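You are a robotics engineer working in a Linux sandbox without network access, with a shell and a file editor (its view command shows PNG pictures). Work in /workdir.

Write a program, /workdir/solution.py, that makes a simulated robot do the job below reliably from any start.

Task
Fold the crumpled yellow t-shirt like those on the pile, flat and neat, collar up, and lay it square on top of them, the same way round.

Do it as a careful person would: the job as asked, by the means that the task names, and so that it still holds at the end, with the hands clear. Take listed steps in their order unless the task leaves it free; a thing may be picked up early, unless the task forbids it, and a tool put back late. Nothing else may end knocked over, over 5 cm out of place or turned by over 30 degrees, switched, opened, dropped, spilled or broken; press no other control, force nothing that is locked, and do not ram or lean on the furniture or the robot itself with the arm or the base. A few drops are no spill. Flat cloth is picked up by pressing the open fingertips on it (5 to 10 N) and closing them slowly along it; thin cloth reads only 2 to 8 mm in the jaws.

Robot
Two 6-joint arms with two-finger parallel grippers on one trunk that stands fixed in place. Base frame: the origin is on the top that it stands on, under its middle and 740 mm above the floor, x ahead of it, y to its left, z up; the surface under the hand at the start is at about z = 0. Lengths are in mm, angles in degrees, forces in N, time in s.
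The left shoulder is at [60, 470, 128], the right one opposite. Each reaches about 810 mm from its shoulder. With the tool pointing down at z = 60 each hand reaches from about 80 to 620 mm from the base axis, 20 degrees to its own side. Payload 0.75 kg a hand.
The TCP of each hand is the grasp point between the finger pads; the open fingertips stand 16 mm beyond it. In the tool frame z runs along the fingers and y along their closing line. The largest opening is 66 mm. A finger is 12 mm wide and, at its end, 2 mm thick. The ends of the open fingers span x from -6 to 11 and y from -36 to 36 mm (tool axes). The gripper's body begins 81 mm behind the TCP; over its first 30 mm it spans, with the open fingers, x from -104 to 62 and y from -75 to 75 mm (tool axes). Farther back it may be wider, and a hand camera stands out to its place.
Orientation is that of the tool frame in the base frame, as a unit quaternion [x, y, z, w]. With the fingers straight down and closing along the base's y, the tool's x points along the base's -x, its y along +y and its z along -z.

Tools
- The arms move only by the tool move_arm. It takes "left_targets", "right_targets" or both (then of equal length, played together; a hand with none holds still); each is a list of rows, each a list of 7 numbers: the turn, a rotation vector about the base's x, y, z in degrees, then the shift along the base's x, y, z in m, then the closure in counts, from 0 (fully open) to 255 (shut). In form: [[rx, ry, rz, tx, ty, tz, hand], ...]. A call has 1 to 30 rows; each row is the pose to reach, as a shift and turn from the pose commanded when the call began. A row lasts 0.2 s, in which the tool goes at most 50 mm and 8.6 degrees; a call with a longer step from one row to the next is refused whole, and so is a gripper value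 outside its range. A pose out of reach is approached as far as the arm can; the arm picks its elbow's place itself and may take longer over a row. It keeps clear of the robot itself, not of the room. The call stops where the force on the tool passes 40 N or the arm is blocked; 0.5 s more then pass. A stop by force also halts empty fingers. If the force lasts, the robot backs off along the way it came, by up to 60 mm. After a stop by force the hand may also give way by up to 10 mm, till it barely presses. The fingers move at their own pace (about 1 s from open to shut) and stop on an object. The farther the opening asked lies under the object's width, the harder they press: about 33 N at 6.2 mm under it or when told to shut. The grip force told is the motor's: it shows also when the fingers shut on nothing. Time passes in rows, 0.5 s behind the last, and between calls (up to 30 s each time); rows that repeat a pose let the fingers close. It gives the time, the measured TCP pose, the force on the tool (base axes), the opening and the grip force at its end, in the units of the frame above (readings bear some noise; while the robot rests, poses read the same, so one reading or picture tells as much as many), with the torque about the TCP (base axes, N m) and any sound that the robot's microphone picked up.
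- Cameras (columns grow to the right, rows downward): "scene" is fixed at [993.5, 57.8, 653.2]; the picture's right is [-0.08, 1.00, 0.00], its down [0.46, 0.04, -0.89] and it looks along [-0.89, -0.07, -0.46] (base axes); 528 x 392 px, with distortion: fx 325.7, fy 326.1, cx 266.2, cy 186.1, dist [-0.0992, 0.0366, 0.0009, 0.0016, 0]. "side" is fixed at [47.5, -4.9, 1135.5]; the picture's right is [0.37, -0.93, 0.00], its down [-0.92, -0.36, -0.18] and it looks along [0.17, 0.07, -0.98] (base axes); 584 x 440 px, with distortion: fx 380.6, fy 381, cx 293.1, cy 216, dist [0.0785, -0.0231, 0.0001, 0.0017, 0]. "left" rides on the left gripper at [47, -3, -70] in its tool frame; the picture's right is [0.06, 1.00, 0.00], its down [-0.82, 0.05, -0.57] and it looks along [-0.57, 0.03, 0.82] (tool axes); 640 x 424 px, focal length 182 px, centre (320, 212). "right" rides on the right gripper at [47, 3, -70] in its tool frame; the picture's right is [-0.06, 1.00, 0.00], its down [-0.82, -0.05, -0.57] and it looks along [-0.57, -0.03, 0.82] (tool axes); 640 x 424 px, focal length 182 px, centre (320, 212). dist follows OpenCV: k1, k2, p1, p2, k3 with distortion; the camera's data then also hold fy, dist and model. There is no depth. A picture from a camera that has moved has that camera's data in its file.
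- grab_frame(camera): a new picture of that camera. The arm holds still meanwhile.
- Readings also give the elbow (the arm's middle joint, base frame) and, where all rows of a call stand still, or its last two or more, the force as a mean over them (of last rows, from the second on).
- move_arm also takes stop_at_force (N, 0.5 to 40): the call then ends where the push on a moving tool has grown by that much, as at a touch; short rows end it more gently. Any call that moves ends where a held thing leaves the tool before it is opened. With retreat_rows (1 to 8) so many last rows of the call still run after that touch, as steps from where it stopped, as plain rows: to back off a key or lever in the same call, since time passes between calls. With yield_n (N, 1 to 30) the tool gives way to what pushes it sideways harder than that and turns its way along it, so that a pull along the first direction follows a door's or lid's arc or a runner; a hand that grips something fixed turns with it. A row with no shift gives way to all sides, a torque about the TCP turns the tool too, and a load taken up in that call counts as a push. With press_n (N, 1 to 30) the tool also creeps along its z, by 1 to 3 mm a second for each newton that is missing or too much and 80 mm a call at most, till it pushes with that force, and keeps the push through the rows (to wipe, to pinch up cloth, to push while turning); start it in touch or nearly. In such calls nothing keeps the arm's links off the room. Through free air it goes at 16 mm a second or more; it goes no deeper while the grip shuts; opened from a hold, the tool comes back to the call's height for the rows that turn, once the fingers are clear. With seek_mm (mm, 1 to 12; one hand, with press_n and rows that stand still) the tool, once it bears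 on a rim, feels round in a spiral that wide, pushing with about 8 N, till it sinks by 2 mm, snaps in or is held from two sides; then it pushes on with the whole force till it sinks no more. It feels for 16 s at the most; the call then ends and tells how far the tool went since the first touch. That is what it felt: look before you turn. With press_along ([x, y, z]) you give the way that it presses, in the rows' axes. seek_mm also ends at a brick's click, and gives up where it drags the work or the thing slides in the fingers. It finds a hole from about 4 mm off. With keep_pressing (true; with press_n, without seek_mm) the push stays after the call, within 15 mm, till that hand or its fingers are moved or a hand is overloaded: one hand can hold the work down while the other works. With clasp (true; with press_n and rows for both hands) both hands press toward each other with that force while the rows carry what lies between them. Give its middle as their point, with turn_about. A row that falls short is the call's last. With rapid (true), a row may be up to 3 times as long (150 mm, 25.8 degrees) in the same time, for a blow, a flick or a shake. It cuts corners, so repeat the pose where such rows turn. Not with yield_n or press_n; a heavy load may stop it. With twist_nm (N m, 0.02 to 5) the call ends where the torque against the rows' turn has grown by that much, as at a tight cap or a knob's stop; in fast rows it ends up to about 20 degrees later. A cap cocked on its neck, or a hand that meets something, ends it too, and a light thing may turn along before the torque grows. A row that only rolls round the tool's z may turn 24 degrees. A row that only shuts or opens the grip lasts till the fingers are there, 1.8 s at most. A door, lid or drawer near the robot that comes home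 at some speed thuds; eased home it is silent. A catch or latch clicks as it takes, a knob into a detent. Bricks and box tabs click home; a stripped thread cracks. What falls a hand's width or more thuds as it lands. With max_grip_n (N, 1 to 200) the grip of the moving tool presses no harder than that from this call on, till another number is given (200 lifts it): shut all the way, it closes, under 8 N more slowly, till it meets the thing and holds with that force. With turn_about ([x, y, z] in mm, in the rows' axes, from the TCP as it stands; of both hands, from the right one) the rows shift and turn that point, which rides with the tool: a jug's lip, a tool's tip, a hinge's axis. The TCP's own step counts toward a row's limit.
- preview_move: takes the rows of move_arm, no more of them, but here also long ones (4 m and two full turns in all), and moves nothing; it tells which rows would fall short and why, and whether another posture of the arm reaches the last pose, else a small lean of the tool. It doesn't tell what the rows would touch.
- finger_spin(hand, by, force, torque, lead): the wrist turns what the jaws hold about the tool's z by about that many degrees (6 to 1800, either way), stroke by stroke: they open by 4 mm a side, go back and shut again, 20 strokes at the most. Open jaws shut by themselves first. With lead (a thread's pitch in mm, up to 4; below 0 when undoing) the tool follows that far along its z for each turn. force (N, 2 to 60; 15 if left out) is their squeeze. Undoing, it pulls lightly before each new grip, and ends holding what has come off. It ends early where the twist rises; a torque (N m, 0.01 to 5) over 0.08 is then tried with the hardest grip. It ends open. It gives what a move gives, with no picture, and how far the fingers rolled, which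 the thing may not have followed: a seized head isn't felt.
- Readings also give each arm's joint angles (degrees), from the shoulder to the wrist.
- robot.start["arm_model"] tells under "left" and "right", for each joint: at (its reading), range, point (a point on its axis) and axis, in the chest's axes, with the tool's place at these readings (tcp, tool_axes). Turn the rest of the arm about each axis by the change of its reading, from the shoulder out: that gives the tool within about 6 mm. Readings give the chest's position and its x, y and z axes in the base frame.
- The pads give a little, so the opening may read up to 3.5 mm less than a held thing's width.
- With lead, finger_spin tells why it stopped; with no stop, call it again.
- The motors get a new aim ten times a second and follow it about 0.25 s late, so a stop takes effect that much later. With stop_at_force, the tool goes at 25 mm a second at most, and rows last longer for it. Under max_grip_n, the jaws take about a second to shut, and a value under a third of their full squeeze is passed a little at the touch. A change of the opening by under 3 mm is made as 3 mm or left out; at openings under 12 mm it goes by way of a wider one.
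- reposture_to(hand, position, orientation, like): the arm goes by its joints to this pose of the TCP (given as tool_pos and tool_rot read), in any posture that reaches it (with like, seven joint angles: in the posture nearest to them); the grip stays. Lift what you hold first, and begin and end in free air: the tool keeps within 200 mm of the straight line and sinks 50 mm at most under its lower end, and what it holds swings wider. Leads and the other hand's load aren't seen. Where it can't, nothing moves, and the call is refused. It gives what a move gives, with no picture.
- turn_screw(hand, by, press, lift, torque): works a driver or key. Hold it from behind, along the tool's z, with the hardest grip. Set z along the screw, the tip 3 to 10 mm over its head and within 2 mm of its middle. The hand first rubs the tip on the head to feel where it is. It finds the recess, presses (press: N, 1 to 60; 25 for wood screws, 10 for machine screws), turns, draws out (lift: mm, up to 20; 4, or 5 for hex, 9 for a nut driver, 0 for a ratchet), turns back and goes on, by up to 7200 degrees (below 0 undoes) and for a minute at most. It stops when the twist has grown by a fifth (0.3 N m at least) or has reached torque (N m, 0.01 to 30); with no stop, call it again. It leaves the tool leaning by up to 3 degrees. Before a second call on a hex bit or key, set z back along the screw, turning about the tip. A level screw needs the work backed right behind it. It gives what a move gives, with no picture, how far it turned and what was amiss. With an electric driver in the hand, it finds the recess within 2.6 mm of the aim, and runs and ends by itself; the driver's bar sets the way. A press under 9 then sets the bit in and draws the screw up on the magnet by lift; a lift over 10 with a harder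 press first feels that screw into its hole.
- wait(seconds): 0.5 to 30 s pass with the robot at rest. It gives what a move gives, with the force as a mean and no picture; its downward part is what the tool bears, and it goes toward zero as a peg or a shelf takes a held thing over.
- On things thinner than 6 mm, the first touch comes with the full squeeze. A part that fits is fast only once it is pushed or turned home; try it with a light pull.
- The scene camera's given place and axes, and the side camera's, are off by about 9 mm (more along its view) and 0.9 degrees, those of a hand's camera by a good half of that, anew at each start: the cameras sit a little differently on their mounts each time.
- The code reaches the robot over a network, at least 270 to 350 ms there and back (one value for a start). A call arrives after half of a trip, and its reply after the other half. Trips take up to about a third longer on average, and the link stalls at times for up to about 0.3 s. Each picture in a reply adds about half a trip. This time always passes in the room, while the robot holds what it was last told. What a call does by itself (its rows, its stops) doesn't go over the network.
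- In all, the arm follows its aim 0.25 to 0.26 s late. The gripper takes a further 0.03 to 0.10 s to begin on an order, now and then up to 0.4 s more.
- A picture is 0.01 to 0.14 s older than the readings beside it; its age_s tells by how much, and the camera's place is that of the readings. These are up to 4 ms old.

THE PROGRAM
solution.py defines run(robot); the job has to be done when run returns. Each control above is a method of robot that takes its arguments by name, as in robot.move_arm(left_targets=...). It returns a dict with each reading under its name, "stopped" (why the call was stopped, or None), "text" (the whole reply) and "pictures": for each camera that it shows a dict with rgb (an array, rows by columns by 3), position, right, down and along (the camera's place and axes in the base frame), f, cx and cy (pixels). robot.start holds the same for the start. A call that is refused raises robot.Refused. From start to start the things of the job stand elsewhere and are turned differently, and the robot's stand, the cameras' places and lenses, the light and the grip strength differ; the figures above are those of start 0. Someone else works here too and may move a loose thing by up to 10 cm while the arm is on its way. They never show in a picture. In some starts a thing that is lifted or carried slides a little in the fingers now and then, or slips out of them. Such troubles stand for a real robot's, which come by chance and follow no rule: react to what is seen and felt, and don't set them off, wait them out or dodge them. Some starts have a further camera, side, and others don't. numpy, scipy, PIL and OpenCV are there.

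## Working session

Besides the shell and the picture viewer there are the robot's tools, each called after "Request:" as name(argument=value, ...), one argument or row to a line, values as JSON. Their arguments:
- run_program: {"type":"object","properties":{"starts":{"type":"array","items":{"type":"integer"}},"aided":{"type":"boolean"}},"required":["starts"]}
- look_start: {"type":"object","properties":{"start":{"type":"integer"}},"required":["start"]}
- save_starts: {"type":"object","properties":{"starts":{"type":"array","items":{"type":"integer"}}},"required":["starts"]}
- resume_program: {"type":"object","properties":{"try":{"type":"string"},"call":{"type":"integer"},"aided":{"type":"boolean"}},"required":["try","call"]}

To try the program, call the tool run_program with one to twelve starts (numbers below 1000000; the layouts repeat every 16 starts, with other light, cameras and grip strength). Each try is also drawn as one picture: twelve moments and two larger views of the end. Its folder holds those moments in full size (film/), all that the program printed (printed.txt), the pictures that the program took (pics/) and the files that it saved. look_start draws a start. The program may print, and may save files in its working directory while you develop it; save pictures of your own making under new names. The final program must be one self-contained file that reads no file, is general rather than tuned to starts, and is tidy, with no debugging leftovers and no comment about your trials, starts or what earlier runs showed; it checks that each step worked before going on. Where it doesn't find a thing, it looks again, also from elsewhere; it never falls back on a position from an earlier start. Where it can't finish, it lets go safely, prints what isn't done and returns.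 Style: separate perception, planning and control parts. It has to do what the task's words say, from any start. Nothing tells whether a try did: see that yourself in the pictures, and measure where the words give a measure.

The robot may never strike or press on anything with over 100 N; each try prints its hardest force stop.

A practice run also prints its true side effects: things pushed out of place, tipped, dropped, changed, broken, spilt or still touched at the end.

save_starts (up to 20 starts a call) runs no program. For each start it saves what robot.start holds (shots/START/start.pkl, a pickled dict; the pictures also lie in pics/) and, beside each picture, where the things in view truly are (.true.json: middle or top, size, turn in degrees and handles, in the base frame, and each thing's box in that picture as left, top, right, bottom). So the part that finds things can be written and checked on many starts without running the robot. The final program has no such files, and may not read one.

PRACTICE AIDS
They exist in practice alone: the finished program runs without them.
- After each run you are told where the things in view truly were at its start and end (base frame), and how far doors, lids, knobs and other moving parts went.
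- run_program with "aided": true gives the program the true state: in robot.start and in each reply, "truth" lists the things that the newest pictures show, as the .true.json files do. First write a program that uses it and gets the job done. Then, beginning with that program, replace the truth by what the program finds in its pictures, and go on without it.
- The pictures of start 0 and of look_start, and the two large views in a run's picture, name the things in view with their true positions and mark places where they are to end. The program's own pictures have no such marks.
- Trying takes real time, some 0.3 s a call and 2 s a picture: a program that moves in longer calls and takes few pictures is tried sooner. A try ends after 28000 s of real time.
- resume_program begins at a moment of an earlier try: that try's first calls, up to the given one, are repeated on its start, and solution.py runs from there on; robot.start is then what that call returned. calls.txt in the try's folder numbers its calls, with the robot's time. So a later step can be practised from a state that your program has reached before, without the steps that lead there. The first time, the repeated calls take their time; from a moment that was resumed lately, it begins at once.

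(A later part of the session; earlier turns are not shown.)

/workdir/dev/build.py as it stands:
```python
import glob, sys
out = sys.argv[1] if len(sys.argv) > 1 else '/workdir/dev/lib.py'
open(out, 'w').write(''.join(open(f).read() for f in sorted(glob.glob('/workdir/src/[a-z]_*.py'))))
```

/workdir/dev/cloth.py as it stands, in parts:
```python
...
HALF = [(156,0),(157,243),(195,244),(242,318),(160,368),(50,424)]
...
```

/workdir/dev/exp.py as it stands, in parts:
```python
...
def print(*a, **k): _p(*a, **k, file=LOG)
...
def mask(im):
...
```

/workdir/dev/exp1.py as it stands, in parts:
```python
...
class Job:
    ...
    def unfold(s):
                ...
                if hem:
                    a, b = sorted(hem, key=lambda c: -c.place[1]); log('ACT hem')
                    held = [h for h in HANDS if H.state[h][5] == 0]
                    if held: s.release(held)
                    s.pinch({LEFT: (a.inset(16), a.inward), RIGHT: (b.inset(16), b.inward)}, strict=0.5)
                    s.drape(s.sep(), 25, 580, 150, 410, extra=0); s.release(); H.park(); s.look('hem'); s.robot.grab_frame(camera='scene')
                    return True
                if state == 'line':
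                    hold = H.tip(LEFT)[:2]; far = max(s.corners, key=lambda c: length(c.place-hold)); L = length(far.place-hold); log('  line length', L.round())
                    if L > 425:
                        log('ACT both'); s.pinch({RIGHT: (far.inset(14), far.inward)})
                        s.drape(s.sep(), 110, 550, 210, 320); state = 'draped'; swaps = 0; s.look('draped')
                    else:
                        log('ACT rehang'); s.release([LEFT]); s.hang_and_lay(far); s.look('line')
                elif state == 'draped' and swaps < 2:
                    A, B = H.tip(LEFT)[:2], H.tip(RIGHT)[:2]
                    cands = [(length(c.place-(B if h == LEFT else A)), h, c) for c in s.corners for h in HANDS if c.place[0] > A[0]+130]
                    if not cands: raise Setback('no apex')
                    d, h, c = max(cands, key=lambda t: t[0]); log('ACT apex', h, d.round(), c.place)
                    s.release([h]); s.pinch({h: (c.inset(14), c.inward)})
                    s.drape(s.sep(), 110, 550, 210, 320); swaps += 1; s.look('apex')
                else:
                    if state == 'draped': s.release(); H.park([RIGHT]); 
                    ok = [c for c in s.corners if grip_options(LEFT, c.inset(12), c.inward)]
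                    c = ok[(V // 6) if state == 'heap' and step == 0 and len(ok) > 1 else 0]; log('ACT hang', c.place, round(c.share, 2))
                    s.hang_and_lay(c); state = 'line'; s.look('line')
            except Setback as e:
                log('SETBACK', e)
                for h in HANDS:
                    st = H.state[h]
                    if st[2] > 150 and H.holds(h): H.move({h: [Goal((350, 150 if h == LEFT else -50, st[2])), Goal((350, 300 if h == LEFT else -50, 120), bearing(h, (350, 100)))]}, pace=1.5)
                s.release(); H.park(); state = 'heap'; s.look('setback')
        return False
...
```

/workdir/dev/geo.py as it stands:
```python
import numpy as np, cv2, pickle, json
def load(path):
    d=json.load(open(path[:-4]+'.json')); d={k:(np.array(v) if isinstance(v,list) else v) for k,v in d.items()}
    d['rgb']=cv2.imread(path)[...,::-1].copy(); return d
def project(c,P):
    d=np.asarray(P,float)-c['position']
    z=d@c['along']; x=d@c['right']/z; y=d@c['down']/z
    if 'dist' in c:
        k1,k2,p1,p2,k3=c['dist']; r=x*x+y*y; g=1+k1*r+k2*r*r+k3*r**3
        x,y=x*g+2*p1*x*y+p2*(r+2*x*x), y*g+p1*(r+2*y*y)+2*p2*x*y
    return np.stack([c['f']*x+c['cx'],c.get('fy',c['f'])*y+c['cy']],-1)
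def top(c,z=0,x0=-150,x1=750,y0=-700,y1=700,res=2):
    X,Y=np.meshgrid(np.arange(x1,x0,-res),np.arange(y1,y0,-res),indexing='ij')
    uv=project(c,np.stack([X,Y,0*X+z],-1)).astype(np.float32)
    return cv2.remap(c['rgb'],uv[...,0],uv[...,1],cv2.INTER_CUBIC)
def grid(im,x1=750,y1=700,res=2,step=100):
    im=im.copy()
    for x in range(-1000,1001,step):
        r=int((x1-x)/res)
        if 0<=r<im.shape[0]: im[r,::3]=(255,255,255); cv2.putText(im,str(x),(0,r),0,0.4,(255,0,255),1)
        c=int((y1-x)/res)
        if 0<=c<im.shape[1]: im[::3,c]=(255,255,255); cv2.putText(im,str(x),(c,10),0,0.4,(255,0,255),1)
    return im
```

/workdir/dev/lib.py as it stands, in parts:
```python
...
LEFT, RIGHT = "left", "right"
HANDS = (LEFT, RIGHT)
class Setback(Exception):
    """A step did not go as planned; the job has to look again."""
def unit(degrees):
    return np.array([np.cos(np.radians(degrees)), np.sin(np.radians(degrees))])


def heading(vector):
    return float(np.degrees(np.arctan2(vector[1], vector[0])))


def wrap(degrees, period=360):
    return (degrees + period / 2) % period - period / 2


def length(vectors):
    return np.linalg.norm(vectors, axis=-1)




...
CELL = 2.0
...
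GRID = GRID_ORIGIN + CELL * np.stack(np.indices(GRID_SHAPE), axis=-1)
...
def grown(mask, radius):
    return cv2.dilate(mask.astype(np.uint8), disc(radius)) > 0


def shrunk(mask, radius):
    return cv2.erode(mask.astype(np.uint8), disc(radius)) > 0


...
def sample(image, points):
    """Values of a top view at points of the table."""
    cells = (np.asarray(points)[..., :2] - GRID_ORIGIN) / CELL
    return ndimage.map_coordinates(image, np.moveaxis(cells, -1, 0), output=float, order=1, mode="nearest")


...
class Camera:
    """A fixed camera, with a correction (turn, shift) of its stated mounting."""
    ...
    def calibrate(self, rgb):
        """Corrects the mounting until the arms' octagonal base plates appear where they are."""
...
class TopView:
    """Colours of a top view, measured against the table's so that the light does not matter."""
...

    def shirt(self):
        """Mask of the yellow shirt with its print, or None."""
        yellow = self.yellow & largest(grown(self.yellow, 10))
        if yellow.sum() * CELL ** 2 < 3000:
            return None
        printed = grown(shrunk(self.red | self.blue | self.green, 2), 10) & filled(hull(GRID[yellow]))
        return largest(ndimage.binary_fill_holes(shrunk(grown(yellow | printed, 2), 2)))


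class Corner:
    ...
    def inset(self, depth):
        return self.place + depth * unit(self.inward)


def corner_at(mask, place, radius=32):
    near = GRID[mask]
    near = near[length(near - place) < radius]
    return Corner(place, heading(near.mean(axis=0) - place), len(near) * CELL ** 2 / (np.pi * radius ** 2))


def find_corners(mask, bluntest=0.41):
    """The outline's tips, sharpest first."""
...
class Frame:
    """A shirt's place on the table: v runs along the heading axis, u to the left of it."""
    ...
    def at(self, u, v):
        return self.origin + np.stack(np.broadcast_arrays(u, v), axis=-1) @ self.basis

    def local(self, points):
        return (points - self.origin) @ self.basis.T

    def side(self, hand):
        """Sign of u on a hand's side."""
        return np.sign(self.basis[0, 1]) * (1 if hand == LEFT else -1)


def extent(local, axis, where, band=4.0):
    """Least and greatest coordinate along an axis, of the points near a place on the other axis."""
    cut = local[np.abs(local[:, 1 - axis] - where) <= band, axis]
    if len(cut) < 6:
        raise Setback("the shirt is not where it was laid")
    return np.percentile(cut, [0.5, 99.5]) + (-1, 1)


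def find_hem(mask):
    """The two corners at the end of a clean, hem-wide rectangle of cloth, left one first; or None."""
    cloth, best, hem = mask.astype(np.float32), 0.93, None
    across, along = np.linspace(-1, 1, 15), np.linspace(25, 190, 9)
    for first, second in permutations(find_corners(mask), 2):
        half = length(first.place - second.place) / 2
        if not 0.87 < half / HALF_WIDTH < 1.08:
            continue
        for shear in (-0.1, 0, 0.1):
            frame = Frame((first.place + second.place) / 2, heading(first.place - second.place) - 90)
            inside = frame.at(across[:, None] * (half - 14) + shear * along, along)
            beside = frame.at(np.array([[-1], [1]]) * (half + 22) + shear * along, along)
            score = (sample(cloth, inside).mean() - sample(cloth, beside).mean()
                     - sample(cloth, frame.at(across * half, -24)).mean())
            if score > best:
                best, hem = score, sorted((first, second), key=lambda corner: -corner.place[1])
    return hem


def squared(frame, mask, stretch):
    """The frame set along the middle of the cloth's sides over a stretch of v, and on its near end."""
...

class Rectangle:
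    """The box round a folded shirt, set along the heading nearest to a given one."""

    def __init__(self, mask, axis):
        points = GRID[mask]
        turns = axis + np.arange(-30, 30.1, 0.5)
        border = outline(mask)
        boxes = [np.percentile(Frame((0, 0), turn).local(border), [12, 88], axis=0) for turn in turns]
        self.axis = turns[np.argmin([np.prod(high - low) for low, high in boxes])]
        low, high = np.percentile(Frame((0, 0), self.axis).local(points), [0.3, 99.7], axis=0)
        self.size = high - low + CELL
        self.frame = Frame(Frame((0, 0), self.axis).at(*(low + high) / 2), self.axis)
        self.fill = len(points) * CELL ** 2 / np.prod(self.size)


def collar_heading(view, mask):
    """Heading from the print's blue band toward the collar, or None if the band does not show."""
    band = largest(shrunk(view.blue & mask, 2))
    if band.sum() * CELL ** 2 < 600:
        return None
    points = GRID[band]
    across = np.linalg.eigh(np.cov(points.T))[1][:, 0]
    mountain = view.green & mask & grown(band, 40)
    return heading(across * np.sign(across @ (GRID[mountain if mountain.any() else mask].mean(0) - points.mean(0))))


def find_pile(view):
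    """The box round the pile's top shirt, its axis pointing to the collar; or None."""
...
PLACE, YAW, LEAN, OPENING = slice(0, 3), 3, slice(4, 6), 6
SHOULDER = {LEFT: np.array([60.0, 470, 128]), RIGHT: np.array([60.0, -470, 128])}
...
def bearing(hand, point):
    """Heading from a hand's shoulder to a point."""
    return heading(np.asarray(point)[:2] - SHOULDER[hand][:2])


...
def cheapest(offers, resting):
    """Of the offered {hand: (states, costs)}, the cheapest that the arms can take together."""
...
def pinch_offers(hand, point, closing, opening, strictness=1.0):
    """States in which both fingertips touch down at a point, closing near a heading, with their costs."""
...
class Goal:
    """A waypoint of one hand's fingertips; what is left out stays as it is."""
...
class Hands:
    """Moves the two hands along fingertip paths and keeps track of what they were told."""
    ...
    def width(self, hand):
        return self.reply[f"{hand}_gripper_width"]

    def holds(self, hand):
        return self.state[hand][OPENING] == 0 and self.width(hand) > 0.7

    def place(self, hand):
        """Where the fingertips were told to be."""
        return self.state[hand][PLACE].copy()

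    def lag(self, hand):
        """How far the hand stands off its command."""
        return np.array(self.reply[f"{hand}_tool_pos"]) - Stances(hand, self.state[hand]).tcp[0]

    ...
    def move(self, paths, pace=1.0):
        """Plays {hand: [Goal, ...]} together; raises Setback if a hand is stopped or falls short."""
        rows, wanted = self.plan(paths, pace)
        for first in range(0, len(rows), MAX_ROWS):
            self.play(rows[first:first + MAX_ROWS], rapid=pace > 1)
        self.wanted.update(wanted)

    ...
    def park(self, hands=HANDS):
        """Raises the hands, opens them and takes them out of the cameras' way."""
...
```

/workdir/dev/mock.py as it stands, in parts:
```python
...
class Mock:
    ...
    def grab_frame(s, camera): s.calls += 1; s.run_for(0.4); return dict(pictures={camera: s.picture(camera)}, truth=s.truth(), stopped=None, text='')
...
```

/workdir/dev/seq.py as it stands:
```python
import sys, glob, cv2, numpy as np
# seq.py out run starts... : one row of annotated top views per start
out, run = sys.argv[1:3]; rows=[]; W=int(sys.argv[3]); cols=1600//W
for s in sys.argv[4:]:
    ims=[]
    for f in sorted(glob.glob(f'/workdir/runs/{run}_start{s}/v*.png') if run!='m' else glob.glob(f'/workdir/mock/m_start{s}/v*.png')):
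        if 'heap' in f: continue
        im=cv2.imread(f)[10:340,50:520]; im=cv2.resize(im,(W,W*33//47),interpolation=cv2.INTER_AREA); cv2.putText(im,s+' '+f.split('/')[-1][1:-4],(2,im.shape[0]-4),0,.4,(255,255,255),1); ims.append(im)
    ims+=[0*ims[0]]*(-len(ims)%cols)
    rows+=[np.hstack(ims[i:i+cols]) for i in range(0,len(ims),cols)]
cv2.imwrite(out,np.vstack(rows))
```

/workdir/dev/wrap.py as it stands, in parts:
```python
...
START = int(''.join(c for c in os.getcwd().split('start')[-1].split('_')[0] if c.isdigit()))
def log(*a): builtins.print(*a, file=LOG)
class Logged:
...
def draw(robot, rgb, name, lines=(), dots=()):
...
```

View /workdir/view/a.png

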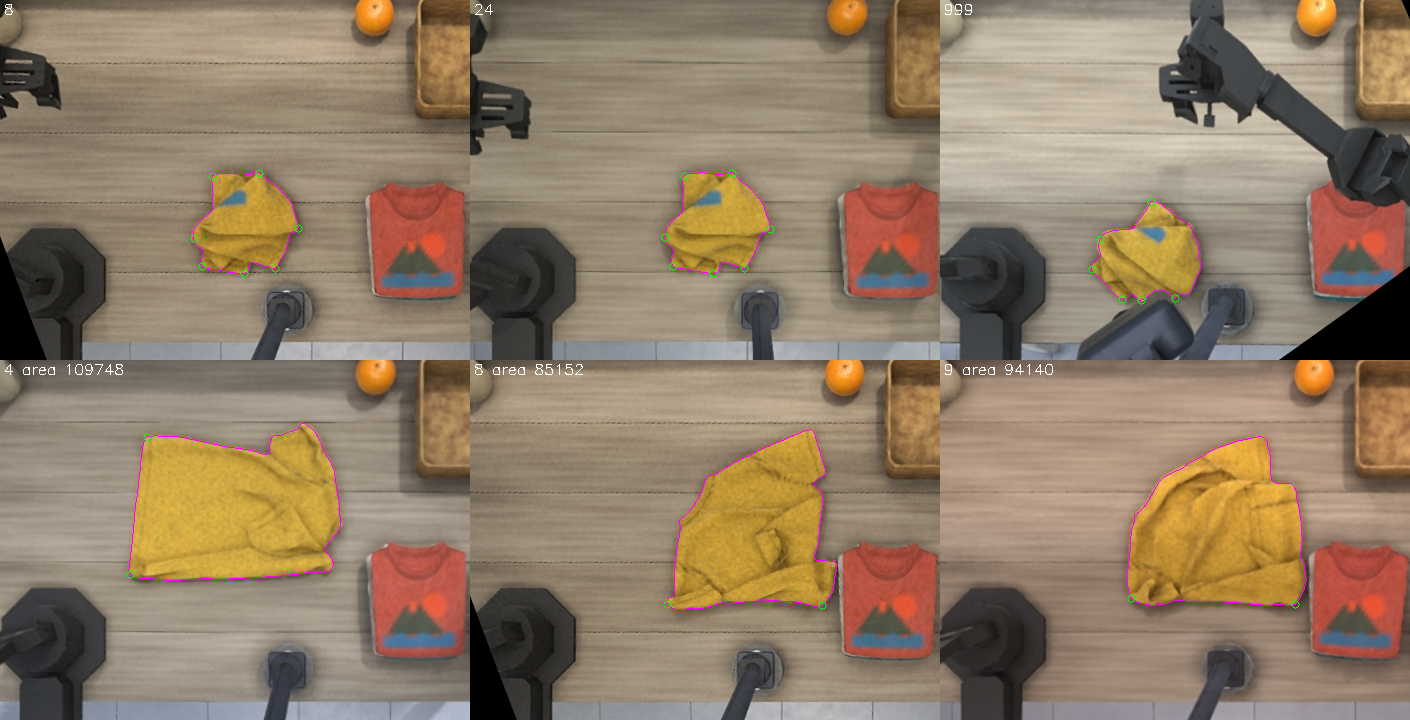

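```bash
cd /workdir; python3 - <<'EOF'
s=open('/workdir/src/b_shape.py').read()
a=s.index("class Rectangle"); b=s.index("def collar_heading")
s=s[:a]+'''class Rectangle:
    """The box round a folded shirt that lies roughly along a heading; its frame is in its middle."""

    def __init__(self, mask, axis):
        points = GRID[mask]
        frame = Frame(points.mean(axis=0), axis)
        reach = 0.3 * np.ptp(frame.local(points)[:, 1])
        frame = squared(frame, mask, (-reach, reach))
        low, high = np.percentile(frame.local(points), [0.3, 99.7], axis=0)
        self.frame = Frame(frame.at(*(low + high) / 2), frame.axis)
        self.size = high - low + CELL
        self.fill = len(points) * CELL ** 2 / np.prod(self.size)


'''+s[b:]
s=s.replace("def find_hem(mask):","def find_hem(view, mask):").replace("""    cloth, best, hem = mask.astype(np.float32), 0.93, None""","""    cloth, smooth = mask.astype(np.float32), (mask & ~view.creased()).astype(np.float32)
    best, hem = 0.88, None""").replace("score = (sample(cloth, inside).mean()","score = (sample(smooth, inside).mean()")
open('/workdir/src/b_shape.py','w').write(s)
s=open('/workdir/src/b_see.py').read()
s=s.replace('''    def shirt(self):''','''    def creased(self):
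        """Where the yellow cloth shows the shading of folds and wrinkles."""
        cloth = shrunk(self.yellow, 8).astype(np.float32)
        fine, coarse = (cv2.GaussianBlur(self.light * cloth, (0, 0), blur) / (cv2.GaussianBlur(cloth, (0, 0), blur) + 1e-3)
                        for blur in (1.2, 7))
        return grown((np.abs(fine - coarse) > 0.07) & (cloth > 0), 6)

    def shirt(self):''')
open('/workdir/src/b_see.py','w').write(s)
EOF
python3 dev/build.py; cat > dev/tshape.py <<'EOF'
import sys, glob, json, pickle, os; sys.path.insert(0,'/workdir/dev')
import geo
from lib import *
np.set_printoptions(precision=0, suppress=True, linewidth=200)
E=[];R=[]
for s in sorted(map(int,os.listdir('shots'))):
    st=pickle.load(open(f'shots/{s}/start.pkl','rb')); p=st['pictures']['side']; cam=Camera(p); cam.calibrate(p['rgb'])
    T={t['name']:t for t in json.load(open(f'shots/{s}/pics/000_side.true.json'))['things']}
    v=TopView(cam,p['rgb'],60.); r=find_pile(v); R.append((*r.frame.origin,*r.size,r.frame.axis))
    v=TopView(cam,p['rgb'],4.); m=v.shirt(); cs=find_corners(m); c=min(cs,key=lambda c:c.share+0.0012*length(c.place-SHOULDER[LEFT][:2]))
    S2=np.array(T['yellow t-shirt']['own_corners'][3][:2]); E.append((s,int(length(c.place-S2))))
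print([e for e in E if e[1]>14]); print(np.percentile(R,[0,10,50,90,100],axis=0).round(1).tolist())
for d in sorted(glob.glob('runs/007_start*')):
    fs=sorted(glob.glob(d+'/pics/*_side.png')); p=geo.load(fs[1]); cam=Camera(p); cam.calibrate(p['rgb']); names=[f.split('_')[-1][:-4] for f in sorted(glob.glob(d+'/v*.png'))]
    out=[]
    for f,n in zip(fs[1:],names):
        v=TopView(cam,geo.load(f)['rgb'],4.); m=v.shirt(); h=find_hem(v,m); out.append(n+'%.2f'%(v.creased()[m].mean())+('*%d'%length(h[0].place-h[1].place) if h else ''))
    print(d[5:],' '.join(out))
EOF
python3 dev/tshape.py
```

```text
Traceback (most recent call last):
  File "/workdir/dev/tshape.py", line 9, in <module>
    v=TopView(cam,p['rgb'],60.); r=find_pile(v); R.append((*r.frame.origin,*r.size,r.frame.axis))
                                                            ^^^^^^^
AttributeError: 'NoneType' object has no attribute 'frame'
```

```bash
cd /workdir; sed -i 's/r=find_pile(v); R.append((\*r.frame.origin,\*r.size,r.frame.axis))/r=find_pile(v); R.append((*r.frame.origin,*r.size,r.frame.axis)) if r else print("no pile",s)/' dev/tshape.py; python3 dev/tshape.py
```

```text
no pile 17
[]
[[124.8, -252.5, 177.7, 215.5, -0.5], [131.1, -251.8, 178.0, 217.4, 1.0], [132.2, -251.0, 178.7, 218.0, 1.3], [133.3, -250.2, 179.7, 219.3, 1.6], [134.1, -246.2, 181.9, 223.8, 8.5]]
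007_start0 heap0.51 line0.32 line0.40 draped0.17 apex0.20 setback0.18 line0.46 setback0.44
007_start1 heap0.55 line0.09 draped0.22 apex0.32 apex0.39 line0.23
007_start10 heap0.50 line0.39 line0.16 draped0.39 apex0.14*306 setback0.13*307 hem0.13*307 side0.30 side0.66 end0.65
007_start11 heap0.51 line0.33 draped0.30 apex0.15*298 hem0.20 side0.22 side0.22 half0.18 pile0.26
007_start2 heap0.51 line0.37 line0.53 draped0.24 apex0.16 apex0.23 line0.55
007_start3 heap0.51 line0.55 line0.18 draped0.22 apex0.38 apex0.18
007_start4 heap0.53 line0.34 line0.19 draped0.16 apex0.26 setback0.26*275 setback0.26*273 setback0.26*275 setback0.26*273 setback0.26*276
007_start5 heap0.53 line0.18 draped0.24 apex0.29 apex0.37 line0.20
007_start6 heap0.50 line0.37 draped0.19 apex0.16*302 hem0.17*313 side0.36 side0.67 end0.66
007_start7 heap0.47 line0.25 draped0.14 apex0.12*302 hem0.21 side0.15 side0.23 end0.22
007_start8 heap0.51 line0.47 draped0.19 hem0.38 end0.40
007_start9 heap0.55 line0.24 draped0.19 hem0.52
```

```bash
cd /workdir; cat > dev/exp2.py <<'EOF'
import sys; sys.path.insert(0, '/workdir/dev')
from lib import *
from wrap import *
SIDE = {LEFT: 1, RIGHT: -1}
V = START % 12
ACROSS = V % 2 == 1; HIGH = V // 2 % 2 == 1; HALF = ['high', 'low', 'hem'][V // 4]
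FOLLOW = V in (0, 3, 5, 6, 8, 9); TWO = V % 3 != 2; SCOOP = V in (1, 2, 4, 7, 9, 10)
F = 90.

class Job:
    def __init__(s, robot):
        s.robot = robot; s.hands = Hands(robot); s.camera = None
    def look(s, name, z=4.0):
        p = s.robot.grab_frame(camera='side')['pictures']['side']; s.rgb = p['rgb']
        if s.camera is None: s.camera = Camera(p); s.camera.calibrate(p['rgb'])
        s.view = TopView(s.camera, p['rgb'], z); s.mask = s.view.shirt(); s.corners = find_corners(s.mask); s.P = GRID[s.mask]
        draw(s.robot, s.view.rgb, name, [], [c.place for c in s.corners]); log('LOOK', name, 'area', s.mask.sum()*4//100)
    def snap(s, hands):
        for h in hands: s.robot.grab_frame(camera=h)
    def pinch(s, spec, width=40, strict=1.0, floor=0, rise=30, scoop=False):
        H = s.hands
        G = cheapest({h: pinch_offers(h, np.r_[p, floor+25], a, width, strict) for h, (p, a) in spec.items()}, {h: H.state[h] for h in HANDS if h not in spec})
        inward = {h: unit(g[YAW]+90)*np.sign(unit(g[YAW]+90)@unit(spec[h][1])) for h, g in G.items()}
        if scoop:
            for h, g in G.items(): g[LEAN] += 11*inward[h]
        H.move({h: [Goal((*H.place(h)[:2], max(H.place(h)[2], floor+85))), Goal((*g[:2], floor+85), g[YAW], g[LEAN], width), Goal((*g[:2], floor+22))] for h, g in G.items()}, pace=2)
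        aim = {h: g[:2]-np.clip(H.lag(h)[:2], -8, 8)*0.8 for h, g in G.items()}
        if scoop: H.move({h: [Goal((*p, floor-1.5), rows=2), Goal(), Goal((*(p+inward[h]*width*0.35), floor-1.5), opening=width*0.3, rows=4), Goal(opening=0), Goal((*(p+inward[h]*width*0.35), floor+rise))] for h, p in aim.items()})
        else: H.move({h: [Goal((*p, floor-1.5), rows=2), Goal(), Goal(opening=0), Goal((*p, floor+rise))] for h, p in aim.items()})
        for h, (p, a) in spec.items(): log('PINCH', h, p, 'dev', round(wrap(G[h][YAW]+90-a, 180)), 'lean', G[h][LEAN], 'width', width, 'held', H.width(h), 'at', H.place(h)+H.lag(h))
        if not all(H.holds(h) for h in spec): raise Setback('empty')
    def release(s, hands=HANDS, width=36):
        s.hands.move({h: [Goal(opening=width), Goal(s.hands.place(h)+(0, 0, 55))] for h in hands})
    def hang_and_lay(s, corner):
        H = s.hands; s.pinch({LEFT: (corner.inset(12), corner.inward+90)})
        p = H.place(LEFT)[:2]; top = np.array([370, -10, 570])
        H.move({LEFT: [Goal((*(0.6*p+0.4*top[:2]), 280), bearing(LEFT, p), (0, 0)), Goal(top, bearing(LEFT, top))]}, pace=1.6)
        H.move({LEFT: [Goal((370, -20, 530)), Goal((350, 250, 290), -45), Goal((335, 450, 80), -45), Goal((330, 500, 25))]}, pace=1.2)
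        if not H.holds(LEFT): raise Setback('lost')
    def drape(s, span, end, axis, drop, travel, yaws=None, land=14):
        """hang the cloth, then lay it so that the hands end round `end` and it stretches from there along axis"""
        H = s.hands; fr = Frame(end, axis); at = lambda h, v, z, d=span: (*fr.at(fr.side(h)*d/2, v), z)
        mid = (H.place(LEFT)+H.place(RIGHT))[:2]/2; up = Frame((mid+fr.at(0, travel))/2, axis)
        yaws = yaws or {h: 0.8*bearing(h, at(h, travel/2, 0)) for h in HANDS}
        H.move({h: [Goal((*up.at(up.side(h)*(span-16)/2, 0), 0.68*(drop+60)), yaws[h], (0, 0)), Goal(at(h, travel, drop+60))] for h in HANDS}, pace=1.4)
        log('  stretch', round(span), 'lag', H.lag(LEFT), H.lag(RIGHT))
        if not all(H.holds(h) for h in HANDS): raise Setback('lost')
        H.move({h: [Goal(at(h, travel, drop+20)), Goal(at(h, 0.12*travel, 40)), Goal(at(h, 0, land))] for h in HANDS})
        if not all(H.holds(h) for h in HANDS): raise Setback('lost')
    def sep(s): return length(s.hands.place(LEFT)[:2]-s.hands.place(RIGHT)[:2])
    def unfold(s):
        H = s.hands; state = 'heap'; s.look('heap'); swaps = 0
        for step in range(9):
            if s.robot.t > 130: return False
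            try:
                hem = find_hem(s.view, s.mask) if state != 'line' else None
                if hem:
                    a, b = hem; log('ACT hem'); ax = heading(a.place-b.place)
                    held = [h for h in HANDS if H.state[h][OPENING] == 0]
                    if held: s.release(held)
                    s.pinch({LEFT: (a.inset(14), ax), RIGHT: (b.inset(14), ax)}, width=34, strict=0.2)
                    s.frame = Frame((505, 0), 155); turn = wrap(65-ax)
                    s.drape(s.sep()-10, s.frame.at(0, 10), 155, 410, 375, {h: H.wanted[h][YAW]+turn for h in HANDS}, 8); s.snap(HANDS); s.release(); H.park(); s.look('hem')
                    return True
                if state == 'line':
                    hold = H.place(LEFT)[:2]; far = max(s.corners, key=lambda c: length(c.place-hold)); L = length(far.place-hold); log('  line length', L.round())
                    if L > 400:
                        log('ACT both'); s.pinch({RIGHT: (far.inset(14), far.inward+90)})
                        s.drape(s.sep()+6, (225, 150), -17, 320, 310); state = 'draped'; swaps = 0; s.look('draped')
                    else:
                        log('ACT rehang'); s.release([LEFT]); s.hang_and_lay(far); s.look('line')
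                elif state == 'draped' and swaps < 2:
                    A, B = H.place(LEFT)[:2], H.place(RIGHT)[:2]; fr = Frame((225, 150), -17)
                    cands = [(length(c.place-(B if h == LEFT else A)), h, c) for c in s.corners for h in HANDS if fr.local(c.place)[1] > 130]
                    if not cands: raise Setback('no apex')
                    d, h, c = max(cands, key=lambda t: t[0]); log('ACT apex', h, d.round(), c.place)
                    s.release([h]); s.pinch({h: (c.inset(14), c.inward+90)}, strict=0.4)
                    s.drape(s.sep()+4, (225, 150), -17, 320, 310); swaps += 1; s.look('apex')
                else:
                    if state == 'draped': s.release(); H.park([RIGHT])
                    c = min(s.corners, key=lambda c: c.share+0.0012*length(c.place-SHOULDER[LEFT][:2])); log('ACT hang', c.place, round(c.share, 2))
                    s.hang_and_lay(c); state = 'line'; s.look('line')
            except Setback as e:
                log('SETBACK', e)
                for h in HANDS:
                    if H.place(h)[2] > 150 and H.holds(h): H.move({h: [Goal((350, 200 if h == LEFT else -50, H.place(h)[2])), Goal((350, 300 if h == LEFT else -50, 120), bearing(h, (350, 100)))]}, pace=1.5)
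                s.release(); H.park(); state = 'heap'; s.look('setback')
        return False
    def arc(s, spec, land, peak, follow=0, n=8):
        H = s.hands; paths = {}
        for h, q in spec.items():
            p = H.place(h)[:2]; l0 = H.wanted[h][LEAN]; d = unit(heading(q-p)); z0 = H.place(h)[2]
            paths[h] = [Goal((*(p+(q-p)*(1-np.cos(a))/2), z0+(land-z0)*a/np.pi+(peak[h]-(z0+land)/2)*np.sin(a)), lean=l0-follow*d*a/np.pi) for a in np.linspace(0, np.pi, n+1)[1:]]
        H.move(paths); log('  arc end', *[(H.place(h), H.lag(h), H.state[h][LEAN]) for h in spec]); s.snap(spec); s.release(list(spec))
    def flaps(s, side, parts):
        fr = s.frame; uv = fr.local(s.P); inward = fr.axis-90*side; w = 30; spec = {}; ends = {}; peak = {}; land = 30 if HIGH else 8
        for h, part in parts.items():
            if part == 'sleeve':
                near = uv[(uv[:, 1] > 250)]; tip = near[np.argmax(side*near[:, 0]+0.15*near[:, 1])]; c = corner_at(s.mask, fr.at(*tip))
                spec[h] = (c.inset(14), inward if ACROSS else fr.axis); ug, v = 228, 316
            else:
                near = uv[uv[:, 1] < 120]; tip = near[np.argmax(side*near[:, 0]-near[:, 1])]; v0 = extent(uv, 1, tip[0]-side*25)[0]; u0 = side*extent(uv, 0, v0+25)[int(side > 0)]
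                spec[h] = (fr.at(side*(u0-(10 if ACROSS else 8)), v0+(8 if ACROSS else 12)), inward if ACROSS else fr.axis); ug, v = 147, 8 if ACROSS else 16
            r = ug-(w/2 if ACROSS else 8)-F-7-(0 if ACROSS or HIGH else 10)
            ends[h] = fr.at(side*(F-np.sqrt(max(r*r-(land-8)**2, 100))), v); peak[h] = max(0.72*(ug-F), land+8)
        log('ACT flaps', side, parts)
        s.pinch(spec, width=w, strict=3, rise=8); s.arc(ends, land, peak, 50 if FOLLOW else 0); s.snap(parts)
    def fold(s):
        H = s.hands; s.frame = fr = squared(s.frame, s.mask, (50, 200)); uv = fr.local(s.P)
        log('FLAT', fr.origin, round(fr.axis), 'W', extent(uv, 0, 100), 'L', uv[:, 1].max().round(), 'u', uv[:, 0].min().round(), uv[:, 0].max().round(), 'print', collar_heading(s.view, s.mask))
        sr, sl = fr.side(RIGHT), fr.side(LEFT)
        if TWO: s.flaps(sr, {LEFT: 'sleeve', RIGHT: 'hem'})
        else: s.flaps(sr, {RIGHT: 'hem'}); H.park([RIGHT]); s.look('rhem'); s.flaps(sr, {RIGHT: 'sleeve'})
        H.park(); s.look('right')
        s.flaps(sl, {LEFT: 'sleeve'}); H.park([LEFT]); s.look('lsleeve'); s.flaps(sl, {LEFT: 'hem'}); H.park([LEFT]); s.look('strip', 8); s.robot.grab_frame(camera='scene')
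        s.frame = fr = squared(fr, s.mask, (40, 370)); uv = fr.local(s.P)
        log('STRIP', fr.origin, round(fr.axis), [extent(uv, 0, v) for v in (25, 100, 200, 300, 370)], uv[:, 1].max().round())
        edge = lambda h, v: fr.side(h)*extent(uv, 0, v)[int(fr.side(h) > 0)]
        top = {h: extent(uv, 1, fr.side(h)*(edge(h, 360)-16))[1] for h in HANDS}; log('ACT half', HALF, top)
        if HALF == 'hem':
            s.pinch({h: (fr.at(fr.side(h)*(edge(h, 25)-16), 14), fr.axis) for h in HANDS}, width=40, strict=1, floor=1, rise=10)
            s.arc({h: fr.at(fr.side(h)*(edge(h, 25)-16), 400-34) for h in HANDS}, 26, {h: 120 for h in HANDS}, 40 if FOLLOW else 0, 10)
        else:
            s.pinch({h: (fr.at(fr.side(h)*(edge(h, 360)-16), top[h]-18), fr.axis) for h in HANDS}, width=40, strict=1, floor=1, rise=10)
            s.arc({h: fr.at(fr.side(h)*(edge(h, 360)-16), 42) for h in HANDS}, 26, {h: 150 if HALF == 'high' else 70 for h in HANDS}, 40 if FOLLOW else 0, 10)
        s.snap(HANDS); H.park(); s.look('half', 12); s.robot.grab_frame(camera='scene')
        pile = find_pile(TopView(s.camera, s.rgb, 60.)); log('PILE', pile.frame.origin, pile.frame.axis, pile.size)
        box = Rectangle(s.mask, fr.axis if HALF == 'hem' else fr.axis-180); fr = box.frame; uv = fr.local(s.P); log('PACKET', fr.origin, round(fr.axis), box.size, round(box.fill, 2))
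        edge = lambda h, v: fr.side(h)*extent(uv, 0, v)[int(fr.side(h) > 0)]
        us = {h: edge(h, box.size[1]/2-50) for h in HANDS}; vs = {h: extent(uv, 1, fr.side(h)*(us[h]-18))[1] for h in HANDS}; log('ACT carry', us, vs)
        s.pinch({h: (fr.at(fr.side(h)*(us[h]-12), vs[h]-22), fr.axis-90*fr.side(h)) for h in HANDS}, width=44, strict=1.5, floor=0, rise=20, scoop=SCOOP); s.snap(HANDS)
        span = s.sep(); turn = wrap(pile.frame.axis-fr.axis, 180); yaws = {h: H.wanted[h][YAW]+turn for h in HANDS}; pf = pile.frame
        at = lambda f, h, v, z: (*f.at(f.side(h)*span/2, v), z); vg = np.mean(list(vs.values()))-22
        mid = Frame((270, -120), pf.axis)
        H.move({h: [Goal(at(fr, h, vg-45, 120)), Goal(at(fr, h, vg-150, 215)), Goal(at(fr, h, vg-150, 300)), Goal(at(mid, h, 0, 310), yaws[h])] for h in HANDS}); s.robot.grab_frame(camera='scene')
        H.move({h: [Goal(at(pf, h, 0, 310)), Goal(at(pf, h, -100, 290)), Goal(at(pf, h, -100, 250))] for h in HANDS}); s.robot.grab_frame(camera='scene'); log('  over pile', *[(H.lag(h), H.state[h][LEAN]) for h in HANDS])
        H.move({h: [Goal(at(pf, h, -50, 220)), Goal(at(pf, h, 30, 145)), Goal(at(pf, h, vg-5, 78))] for h in HANDS}); log('  laid', *[(H.place(h), H.lag(h), H.state[h][LEAN]) for h in HANDS]); s.snap(HANDS)
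        s.release(); H.park(); s.look('pile', 75); s.robot.grab_frame(camera='scene')
        box = Rectangle(s.mask, pf.axis); log('RESULT', pf.local(box.frame.origin), round(box.frame.axis-pf.axis), box.size, round(box.fill, 2))
def run(robot):
    job = Job(Logged(robot)); log('VARIANT across', ACROSS, 'high', HIGH, 'half', HALF, 'follow', FOLLOW, 'two', TWO, 'scoop', SCOOP)
    try:
        job.hands.park()
        if os.environ.get('FLAT'): job.frame = Frame((505, 0), 155); job.look('flat'); job.fold()
        elif job.unfold(): job.fold()
    except Setback as e: log('END', e); job.look('end')
EOF
(FLAT=1 python3 dev/mock.py 0 dev/exp2.py "flat=(324,85,155,0)" & FLAT=1 python3 dev/mock.py 9 dev/exp2.py "flat=(324,85,155,0)"; wait); cut -c1-230 mock/m_start0/log.txt | grep -v ' pic '; grep -v '^  #' mock/m_start9/log.txt | cut -c1-250
```

```text
MOCK overstretch 22
MOCK overstretch 22
MOCK overstretch 22
MOCK overstretch 22
MOCK overstretch 22
MOCK overstretch 22
MOCK overstretch 22
MOCK overstretch 22
MOCK overstretch 23
MOCK overstretch 23
MOCK overstretch 22
MOCK overstretch 19
MOCK overstretch 19
MOCK overstretch 22
MOCK overstretch 24
MOCK overstretch 25
MOCK overstretch 25
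MOCK overstretch 25
MOCK overstretch 26
MOCK overstretch 26
MOCK overstretch 26
MOCK overstretch 27
MOCK overstretch 27
MOCK overstretch 26
MOCK overstretch 26
MOCK overstretch 25
MOCK overstretch 25
MOCK overstretch 24
MOCK overstretch 24
MOCK overstretch 24
mock 0 sim 79 real 40
mock 9 sim 79 real 46
VARIANT across False high False half high follow True two True scoop False
  #1 t=1.3 real=1 cpu=0.0 | l [303. 539. 237.] F[0 0 0] w66.0 | r [ 303. -539.  236.] F[0 0 0] w66.0 
LOOK flat area 1437
FLAT [501.   7.] 155 W [-158.  157.] L 426.0 u -241.0 243.0 print None
ACT flaps 1.0 {'left': 'sleeve', 'right': 'hem'}
  #3 t=4.3 real=0 cpu=0.3 | l [118. -69.  39.] F[0 0 0] w30.0 | r [ 428. -122.   39.] F[0 0 0] w30.0 
  #4 t=6.3 real=1 cpu=0.0 | l [118. -70.  24.] F[0 0 0] w2.5 | r [ 429. -121.   24.] F[0 0 0] w4.5 
PINCH left [119. -67.] dev 1 lean [-0. -0.] width 30 held 2.5 at [119. -67.   8.]
PINCH right [ 427. -124.] dev -4 lean [0. 0.] width 30 held 4.5 at [ 428. -123.    8.]
  #5 t=9.2 real=2 cpu=0.1 | l [229. 171.  27.] F[0 0 0] w2.5 | r [459. -35.  24.] F[0 0 0] w4.5 
  arc end (array([225., 162.,   8.]), array([-0., -0.,  1.]), array([-21., -45.])) (array([462., -39.,   8.]), array([-0., -0.,  0.]), array([16., -6.]))
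  #8 t=11.4 real=1 cpu=0.0 | l [229. 171.  81.] F[0 0 0] w36.0 | r [458. -35.  85.] F[0 0 0] w36.0 
  #11 t=15.3 real=0 cpu=0.1 | l [302. 539. 236.] F[0 0 0] w66.0 | r [ 303. -539.  236.] F[0 0 0] w66.0 
LOOK right area 1078
ACT flaps -1.0 {'left': 'sleeve'}
  #13 t=18.3 real=0 cpu=0.1 | l [311. 338.  39.] F[0 0 0] w30.0 
  #14 t=20.3 real=1 cpu=0.0 | l [311. 338.  24.] F[0 0 0] w3.0 
PINCH left [312. 340.] dev 4 lean [-0. -0.] width 30 held 3.0 at [312. 340.   8.]
  #15 t=23.2 real=2 cpu=0.0 | l [200. 108.  24.] F[0 0 0] w3.0 
  arc end (array([205., 120.,   8.]), array([0., 0., 1.]), array([17., 40.]))
  #17 t=25.0 real=1 cpu=0.0 | l [199. 107.  78.] F[0 0 0] w36.0 
  #19 t=28.5 real=0 cpu=0.0 | l [302. 539. 236.] F[0 0 0] w66.0 
LOOK lsleeve area 800
ACT flaps -1.0 {'left': 'hem'}
  #21 t=31.5 real=0 cpu=0.1 | l [538.  99.  42.] F[0 0 0] w30.0 
  #22 t=33.5 real=1 cpu=0.0 | l [538.  98.  27.] F[0 0 0] w4.0 
PINCH left [537.  93.] dev 11 lean [ -7. -27.] width 30 held 4.0 at [537.  93.   8.]
  #23 t=36.0 real=2 cpu=0.0 | l [504.  61.  24.] F[0 0 0] w4.0 
  arc end (array([511.,  66.,   8.]), array([0., 0., 0.]), array([27.,  9.]))
  #25 t=37.8 real=1 cpu=0.0 | l [503.  61.  85.] F[0 0 0] w36.0 
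  #27 t=41.0 real=0 cpu=0.0 | l [303. 539. 236.] F[0 0 0] w66.0 
LOOK strip area 794
STRIP [515.  12.] 156 [array([-96.,  94.]), array([-94.,  94.]), array([-94.,  95.]), array([-94.,  95.]), array([-96.,  94.])] 426.0
ACT half high {'left': np.float64(404.1820476846293), 'right': np.float64(414.79650825375705)}
  #30 t=44.7 real=0 cpu=0.2 | l [193. 242.  42.] F[0 0 0] w40.0 | r [118.  95.  43.] F[0 0 0] w40.0 
  #31 t=46.8 real=2 cpu=0.0 | l [193. 241.  29.] F[0 0 0] w4.0 | r [118.  96.  30.] F[0 0 0] w5.5 
PINCH left [193. 240.] dev 6 lean [ -5. -15.] width 40 held 4.0 at [193. 239.  11.]
PINCH right [120.  99.] dev 0 lean [10. 22.] width 40 held 5.5 at [120. 100.  11.]
  #32 t=50.9 real=4 cpu=0.1 | l [510. 105.  46.] F[0 0 0] w4.0 | r [453. -50.  42.] F[0 0 0] w5.5 
  arc end (array([508., 102.,  26.]), array([-0.,  0.,  1.]), array([-12., -19.])) (array([445., -43.,  26.]), array([-0.,  0.,  1.]), array([-27.,  38.]))
  #35 t=53.1 real=2 cpu=0.0 | l [510. 106. 101.] F[0 0 0] w36.0 | r [453. -50. 107.] F[0 0 0] w36.0 
  #38 t=57.0 real=0 cpu=0.1 | l [303. 539. 236.] F[0 0 0] w66.0 | r [ 303. -539.  236.] F[0 0 0] w66.0 
LOOK half area 422
PILE [ 133. -250.] 1.4614731226938695 [179. 219.]
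PACKET [420.  48.] -27 [211. 215.] 0.93
ACT carry {'left': np.float64(106.25911218459974), 'right': np.float64(105.06864085238367)} {'left': np.float64(94.83688896816234), 'right': np.float64(101.22762789859581)}
  #41 t=60.2 real=0 cpu=0.2 | l [528.  99.  40.] F[0 0 0] w44.0 | r [451. -72.  39.] F[0 0 0] w44.0 
  #42 t=62.4 real=2 cpu=0.0 | l [528.  98.  37.] F[0 0 0] w6.0 | r [451. -72.  36.] F[0 0 0] w8.0 
PINCH left [528.  99.] dev 0 lean [ 7. -4.] width 44 held 6.0 at [528.  98.  20.]
PINCH right [449. -71.] dev 7 lean [ 0. -0.] width 44 held 8.0 at [449. -71.  20.]
  #45 t=67.0 real=3 cpu=0.1 | l [267. -20. 326.] F[0 0 0] w6.0 | r [ 275. -212.  326.] F[0 0 0] w8.0 
  #47 t=70.1 real=2 cpu=0.0 | l [  38. -150.  264.] F[0 0 0] w6.0 | r [  38. -346.  267.] F[0 0 0] w8.0 
  over pile (array([0., 0., 1.]), array([-18., -39.])) (array([0., 0., 1.]), array([0., 0.]))
  #49 t=72.7 real=2 cpu=0.0 | l [ 200. -150.   96.] F[0 0 0] w6.0 | r [ 208. -342.   95.] F[0 0 0] w8.0 
  laid (array([ 201., -155.,   78.]), array([-0., -0.,  1.]), array([ 12., -19.])) (array([ 206., -342.,   78.]), array([-0., -0.,  1.]), array([0., 0.]))
  #52 t=75.0 real=1 cpu=0.0 | l [ 199. -148.  157.] F[0 0 0] w36.0 | r [ 209. -342.  148.] F[0 0 0] w36.0 
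  #53 t=77.6 real=1 cpu=0.1 | l [302. 538. 236.] F[0 0 0] w66.0 | r [ 302. -540.  236.] F[0 0 0] w66.0 
LOOK pile area 451
RESULT [ 8. 25.] 2 [238. 212.] 0.89
VARIANT across True high False half hem follow True two True scoop True
LOOK flat area 1375
FLAT [490.  -1.] 155 W [-154.  154.] L 417.0 u -236.0 238.0 print None
ACT flaps 1.0 {'left': 'sleeve', 'right': 'hem'}
PINCH left [116. -73.] dev -5 lean [ 0. -0.] width 30 held 3.0 at [116. -73.   8.]
PINCH right [ 422. -128.] dev 3 lean [ 0. -0.] width 30 held 3.5 at [ 422. -127.    8.]
  arc end (array([215., 157.,   8.]), array([-0., -0.,  0.]), array([-20., -46.])) (array([460., -47.,   8.]), array([ 0., -0.,  0.]), array([ 14., -10.]))
LOOK right area 1033
ACT flaps -1.0 {'left': 'sleeve'}
PINCH left [308. 327.] dev 1 lean [ 0. -0.] width 30 held 3.0 at [308. 326.   8.]
  arc end (array([193., 110.,   8.]), array([0., 0., 1.]), array([24., 44.]))
LOOK lsleeve area 697
ACT flaps -1.0 {'left': 'hem'}
PINCH left [515.  62.] dev 1 lean [11. -5.] width 30 held 4.5 at [515.  62.   8.]
  arc end (array([506.,  53.,   8.]), array([0., 0., 0.]), array([49., 27.]))
LOOK strip area 695
STRIP [493.  -2.] 155 [array([-86.,  83.]), array([-84.,  83.]), array([-83.,  85.]), array([-84.,  84.]), array([-86.,  84.])] 418.0
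ACT half hem {'left': np.float64(406.1046874651363), 'right': np.float64(406.0460585397919)}
PINCH left [510.  68.] dev 7 lean [ -9. -27.] width 40 held 6.0 at [510.  68.  11.]
PINCH right [453. -57.] dev -1 lean [10. 22.] width 40 held 5.0 at [453. -56.  11.]
  arc end (array([190., 215.,  26.]), array([ 0., -0.,  1.]), array([ 13., -33.])) (array([133.,  90.,  26.]), array([ 0., -0.,  1.]), array([12., 20.]))
LOOK half area 375
PILE [ 133. -251.] 1.218289346068774 [180. 219.]
PACKET [193. 139.] 155 [171. 224.] 0.98
ACT carry {'left': np.float64(84.15300713669578), 'right': np.float64(85.7045487713415)} {'left': np.float64(109.48539304971945), 'right': np.float64(111.37641259756882)}
PINCH left [145. 241.] dev -9 lean [  4. -16.] width 44 held 6.0 at [136. 228.  20.]
PINCH right [ 81. 109.] dev -13 lean [-6. 19.] width 44 held 5.5 at [ 91. 122.  20.]
  over pile (array([ 0., -0.,  1.]), array([-16., -46.])) (array([0., 0., 1.]), array([-6., 19.]))
  laid (array([ 215., -192.,   78.]), array([-0.,  0.,  1.]), array([  9., -31.])) (array([ 217., -307.,   78.]), array([-0., -0.,  1.]), array([-6., 19.]))
LOOK pile area 445
RESULT [22. 20.] -2 [260. 215.] 0.8
```

```bash
cd /workdir; (timeout 400 python3 dev/mock.py 1 dev/exp2.py | grep -v overstr & timeout 400 python3 dev/mock.py 2 dev/exp2.py | grep -v overstr; wait); for s in 1 2; do grep -v '^  #' mock/m_start$s/log.txt | cut -c1-150 | head -50; done; python3 dev/seq.py view/a.png m 200 1 2
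```

```text
mock 1 sim 97 real 61
mock 2 sim 186 real 128
VARIANT across True high False half high follow False two True scoop True
LOOK heap area 343
ACT hang [202. 182.] 0.38
PINCH left [205. 170.] dev 0 lean [ 0. -0.] width 40 held 7.0 at [205. 170.  30.]
LOOK line area 379
  line length 274.0
ACT rehang
PINCH left [294. 235.] dev 0 lean [ 0. -0.] width 40 held 4.0 at [294. 235.  30.]
LOOK line area 495
  line length 405.0
ACT both
PINCH right [306. 110.] dev -8 lean [ 1. 16.] width 40 held 4.0 at [306. 111.  30.]
  stretch 396 lag [-0.  0. -1.] [-0.  1. -1.]
LOOK draped area 748
ACT hem
PINCH left [200.  40.] dev 12 lean [ 0. -0.] width 34 held 4.5 at [200.  40.  30.]
PINCH right [459. -13.] dev -11 lean [ 5. 11.] width 34 held 2.5 at [459. -13.  30.]
  stretch 255 lag [ 0. -0. -1.] [ 0. -0. -1.]
LOOK hem area 928
FLAT [546.  15.] 158 W [-155.  156.] L 365.0 u -156.0 163.0 print None
ACT flaps 1.0 {'left': 'sleeve', 'right': 'hem'}
PINCH left [283.  10.] dev 0 lean [ 0. -0.] width 30 held 3.0 at [283.   9.   8.]
PINCH right [ 474. -119.] dev 2 lean [ 0. -0.] width 30 held 3.0 at [ 474. -119.    8.]
  arc end (array([263., 157.,   8.]), array([-0., -0.,  1.]), array([0., 0.])) (array([518., -33.,   8.]), array([-0., -0.,  0.]), array([15., 10.]))
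LOOK right area 472
ACT flaps -1.0 {'left': 'sleeve'}
PINCH left [330. 214.] dev -3 lean [ 0. -0.] width 30 held 4.5 at [330. 214.   8.]
  arc end (array([243., 109.,   8.]), array([0., 0., 1.]), array([0., 0.]))
LOOK lsleeve area 499
ACT flaps -1.0 {'left': 'hem'}
PINCH left [525. 179.] dev 2 lean [ 0. -0.] width 30 held 2.5 at [525. 179.   8.]
  arc end (array([559.,  69.,   8.]), array([-0.,  0.,  0.]), array([ 15., -10.]))
LOOK strip area 504
END the shirt is not where it was laid
LOOK end area 507
VARIANT across False high True half high follow False two False scoop True
LOOK heap area 348
ACT hang [112. 100.] 0.3
PINCH left [124. 101.] dev -7 lean [ 0. -0.] width 40 held 6.5 at [124. 100.  30.]
LOOK line area 551
  line length 276.0
ACT rehang
PINCH left [457. 268.] dev 3 lean [ 0. -0.] width 40 held 4.5 at [457. 268.  30.]
LOOK line area 486
  line length 338.0
ACT rehang
PINCH left [391. 178.] dev 0 lean [ 0. -0.] width 40 held 4.5 at [391. 177.  30.]
LOOK line area 703
  line length 355.0
ACT rehang
PINCH left [229. 169.] dev 7 lean [-0. -0.] width 40 held 3.5 at [229. 169.  30.]
LOOK line area 637
  line length 472.0
ACT both
PINCH right [340.  42.] dev -6 lean [-1.  4.] width 40 held 4.5 at [340.  42.  30.]
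  stretch 464 lag [-0.  0. -0.] [-0.  0. -1.]
LOOK draped area 784
ACT apex right 448.0 [399. -63.]
PINCH right [393. -51.] dev -17 lean [-0.  0.] width 40 held 3.5 at [393. -51.  30.]
  stretch 439 lag [-0.  0. -0.] [-0.  0. -1.]
LOOK apex area 905
ACT hem
PINCH left [528. 191.] dev -5 lean [ 0. -0.] width 34 held 4.0 at [528. 191.  30.]
PINCH right [430. -79.] dev 25 lean [0. 0.] width 34 held 3.5 at [430. -79.  30.]
  stretch 277 lag [ 1. -0. -1.] [ 1. -0. -1.]
LOOK hem area 1399
FLAT [548. -17.] 153 W [-157.  153.] L 425.0 u -230.0 248.0 print 156.6053423191942
ACT flaps 1.0 {'right': 'hem'}
PINCH right [ 480. -140.] dev -1 lean [0. 0.] width 30 held 3.0 at [ 480. -140.    8.]
  arc end (array([509., -58.,  30.]), array([-0., -0.,  0.]), array([ 5., 10.]))
LOOK rhem area 1398
ACT flaps 1.0 {'right': 'sleeve'}
PINCH right [178. -92.] dev -2 lean [0. 0.] width 30 held 3.5 at [178. -92.   8.]
  arc end (array([281., 154.,  30.]), array([-0., -0.,  0.]), array([ 5., 25.]))
LOOK right area 1057
ACT flaps -1.0 {'left': 'sleeve'}
PINCH left [355. 322.] dev -6 lean [0. 0.] width 30 held 3.5 at [355. 322.   8.]
  arc end (array([253.,  99.,  30.]), array([0., 0., 0.]), array([0., 0.]))
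LOOK lsleeve area 649
ACT flaps -1.0 {'left': 'hem'}
PINCH left [566.  58.] dev 24 lean [ -2. -44.] width 30 held 6.0 at [566.  58.   8.]
  arc end (array([559.,  38.,  30.]), array([-0.,  0.,  0.]), array([ -2., -44.]))
LOOK strip area 645
STRIP [555. -12.] 157 [array([-79.,  75.]), array([-77.,  78.]), array([-77.,  77.]), array([-78.,  82.]), array([-79.,  74.])] 422.0
ACT half high {'left': np.float64(417.6554431410502), 'right': np.float64(409.7001927401914)}
```

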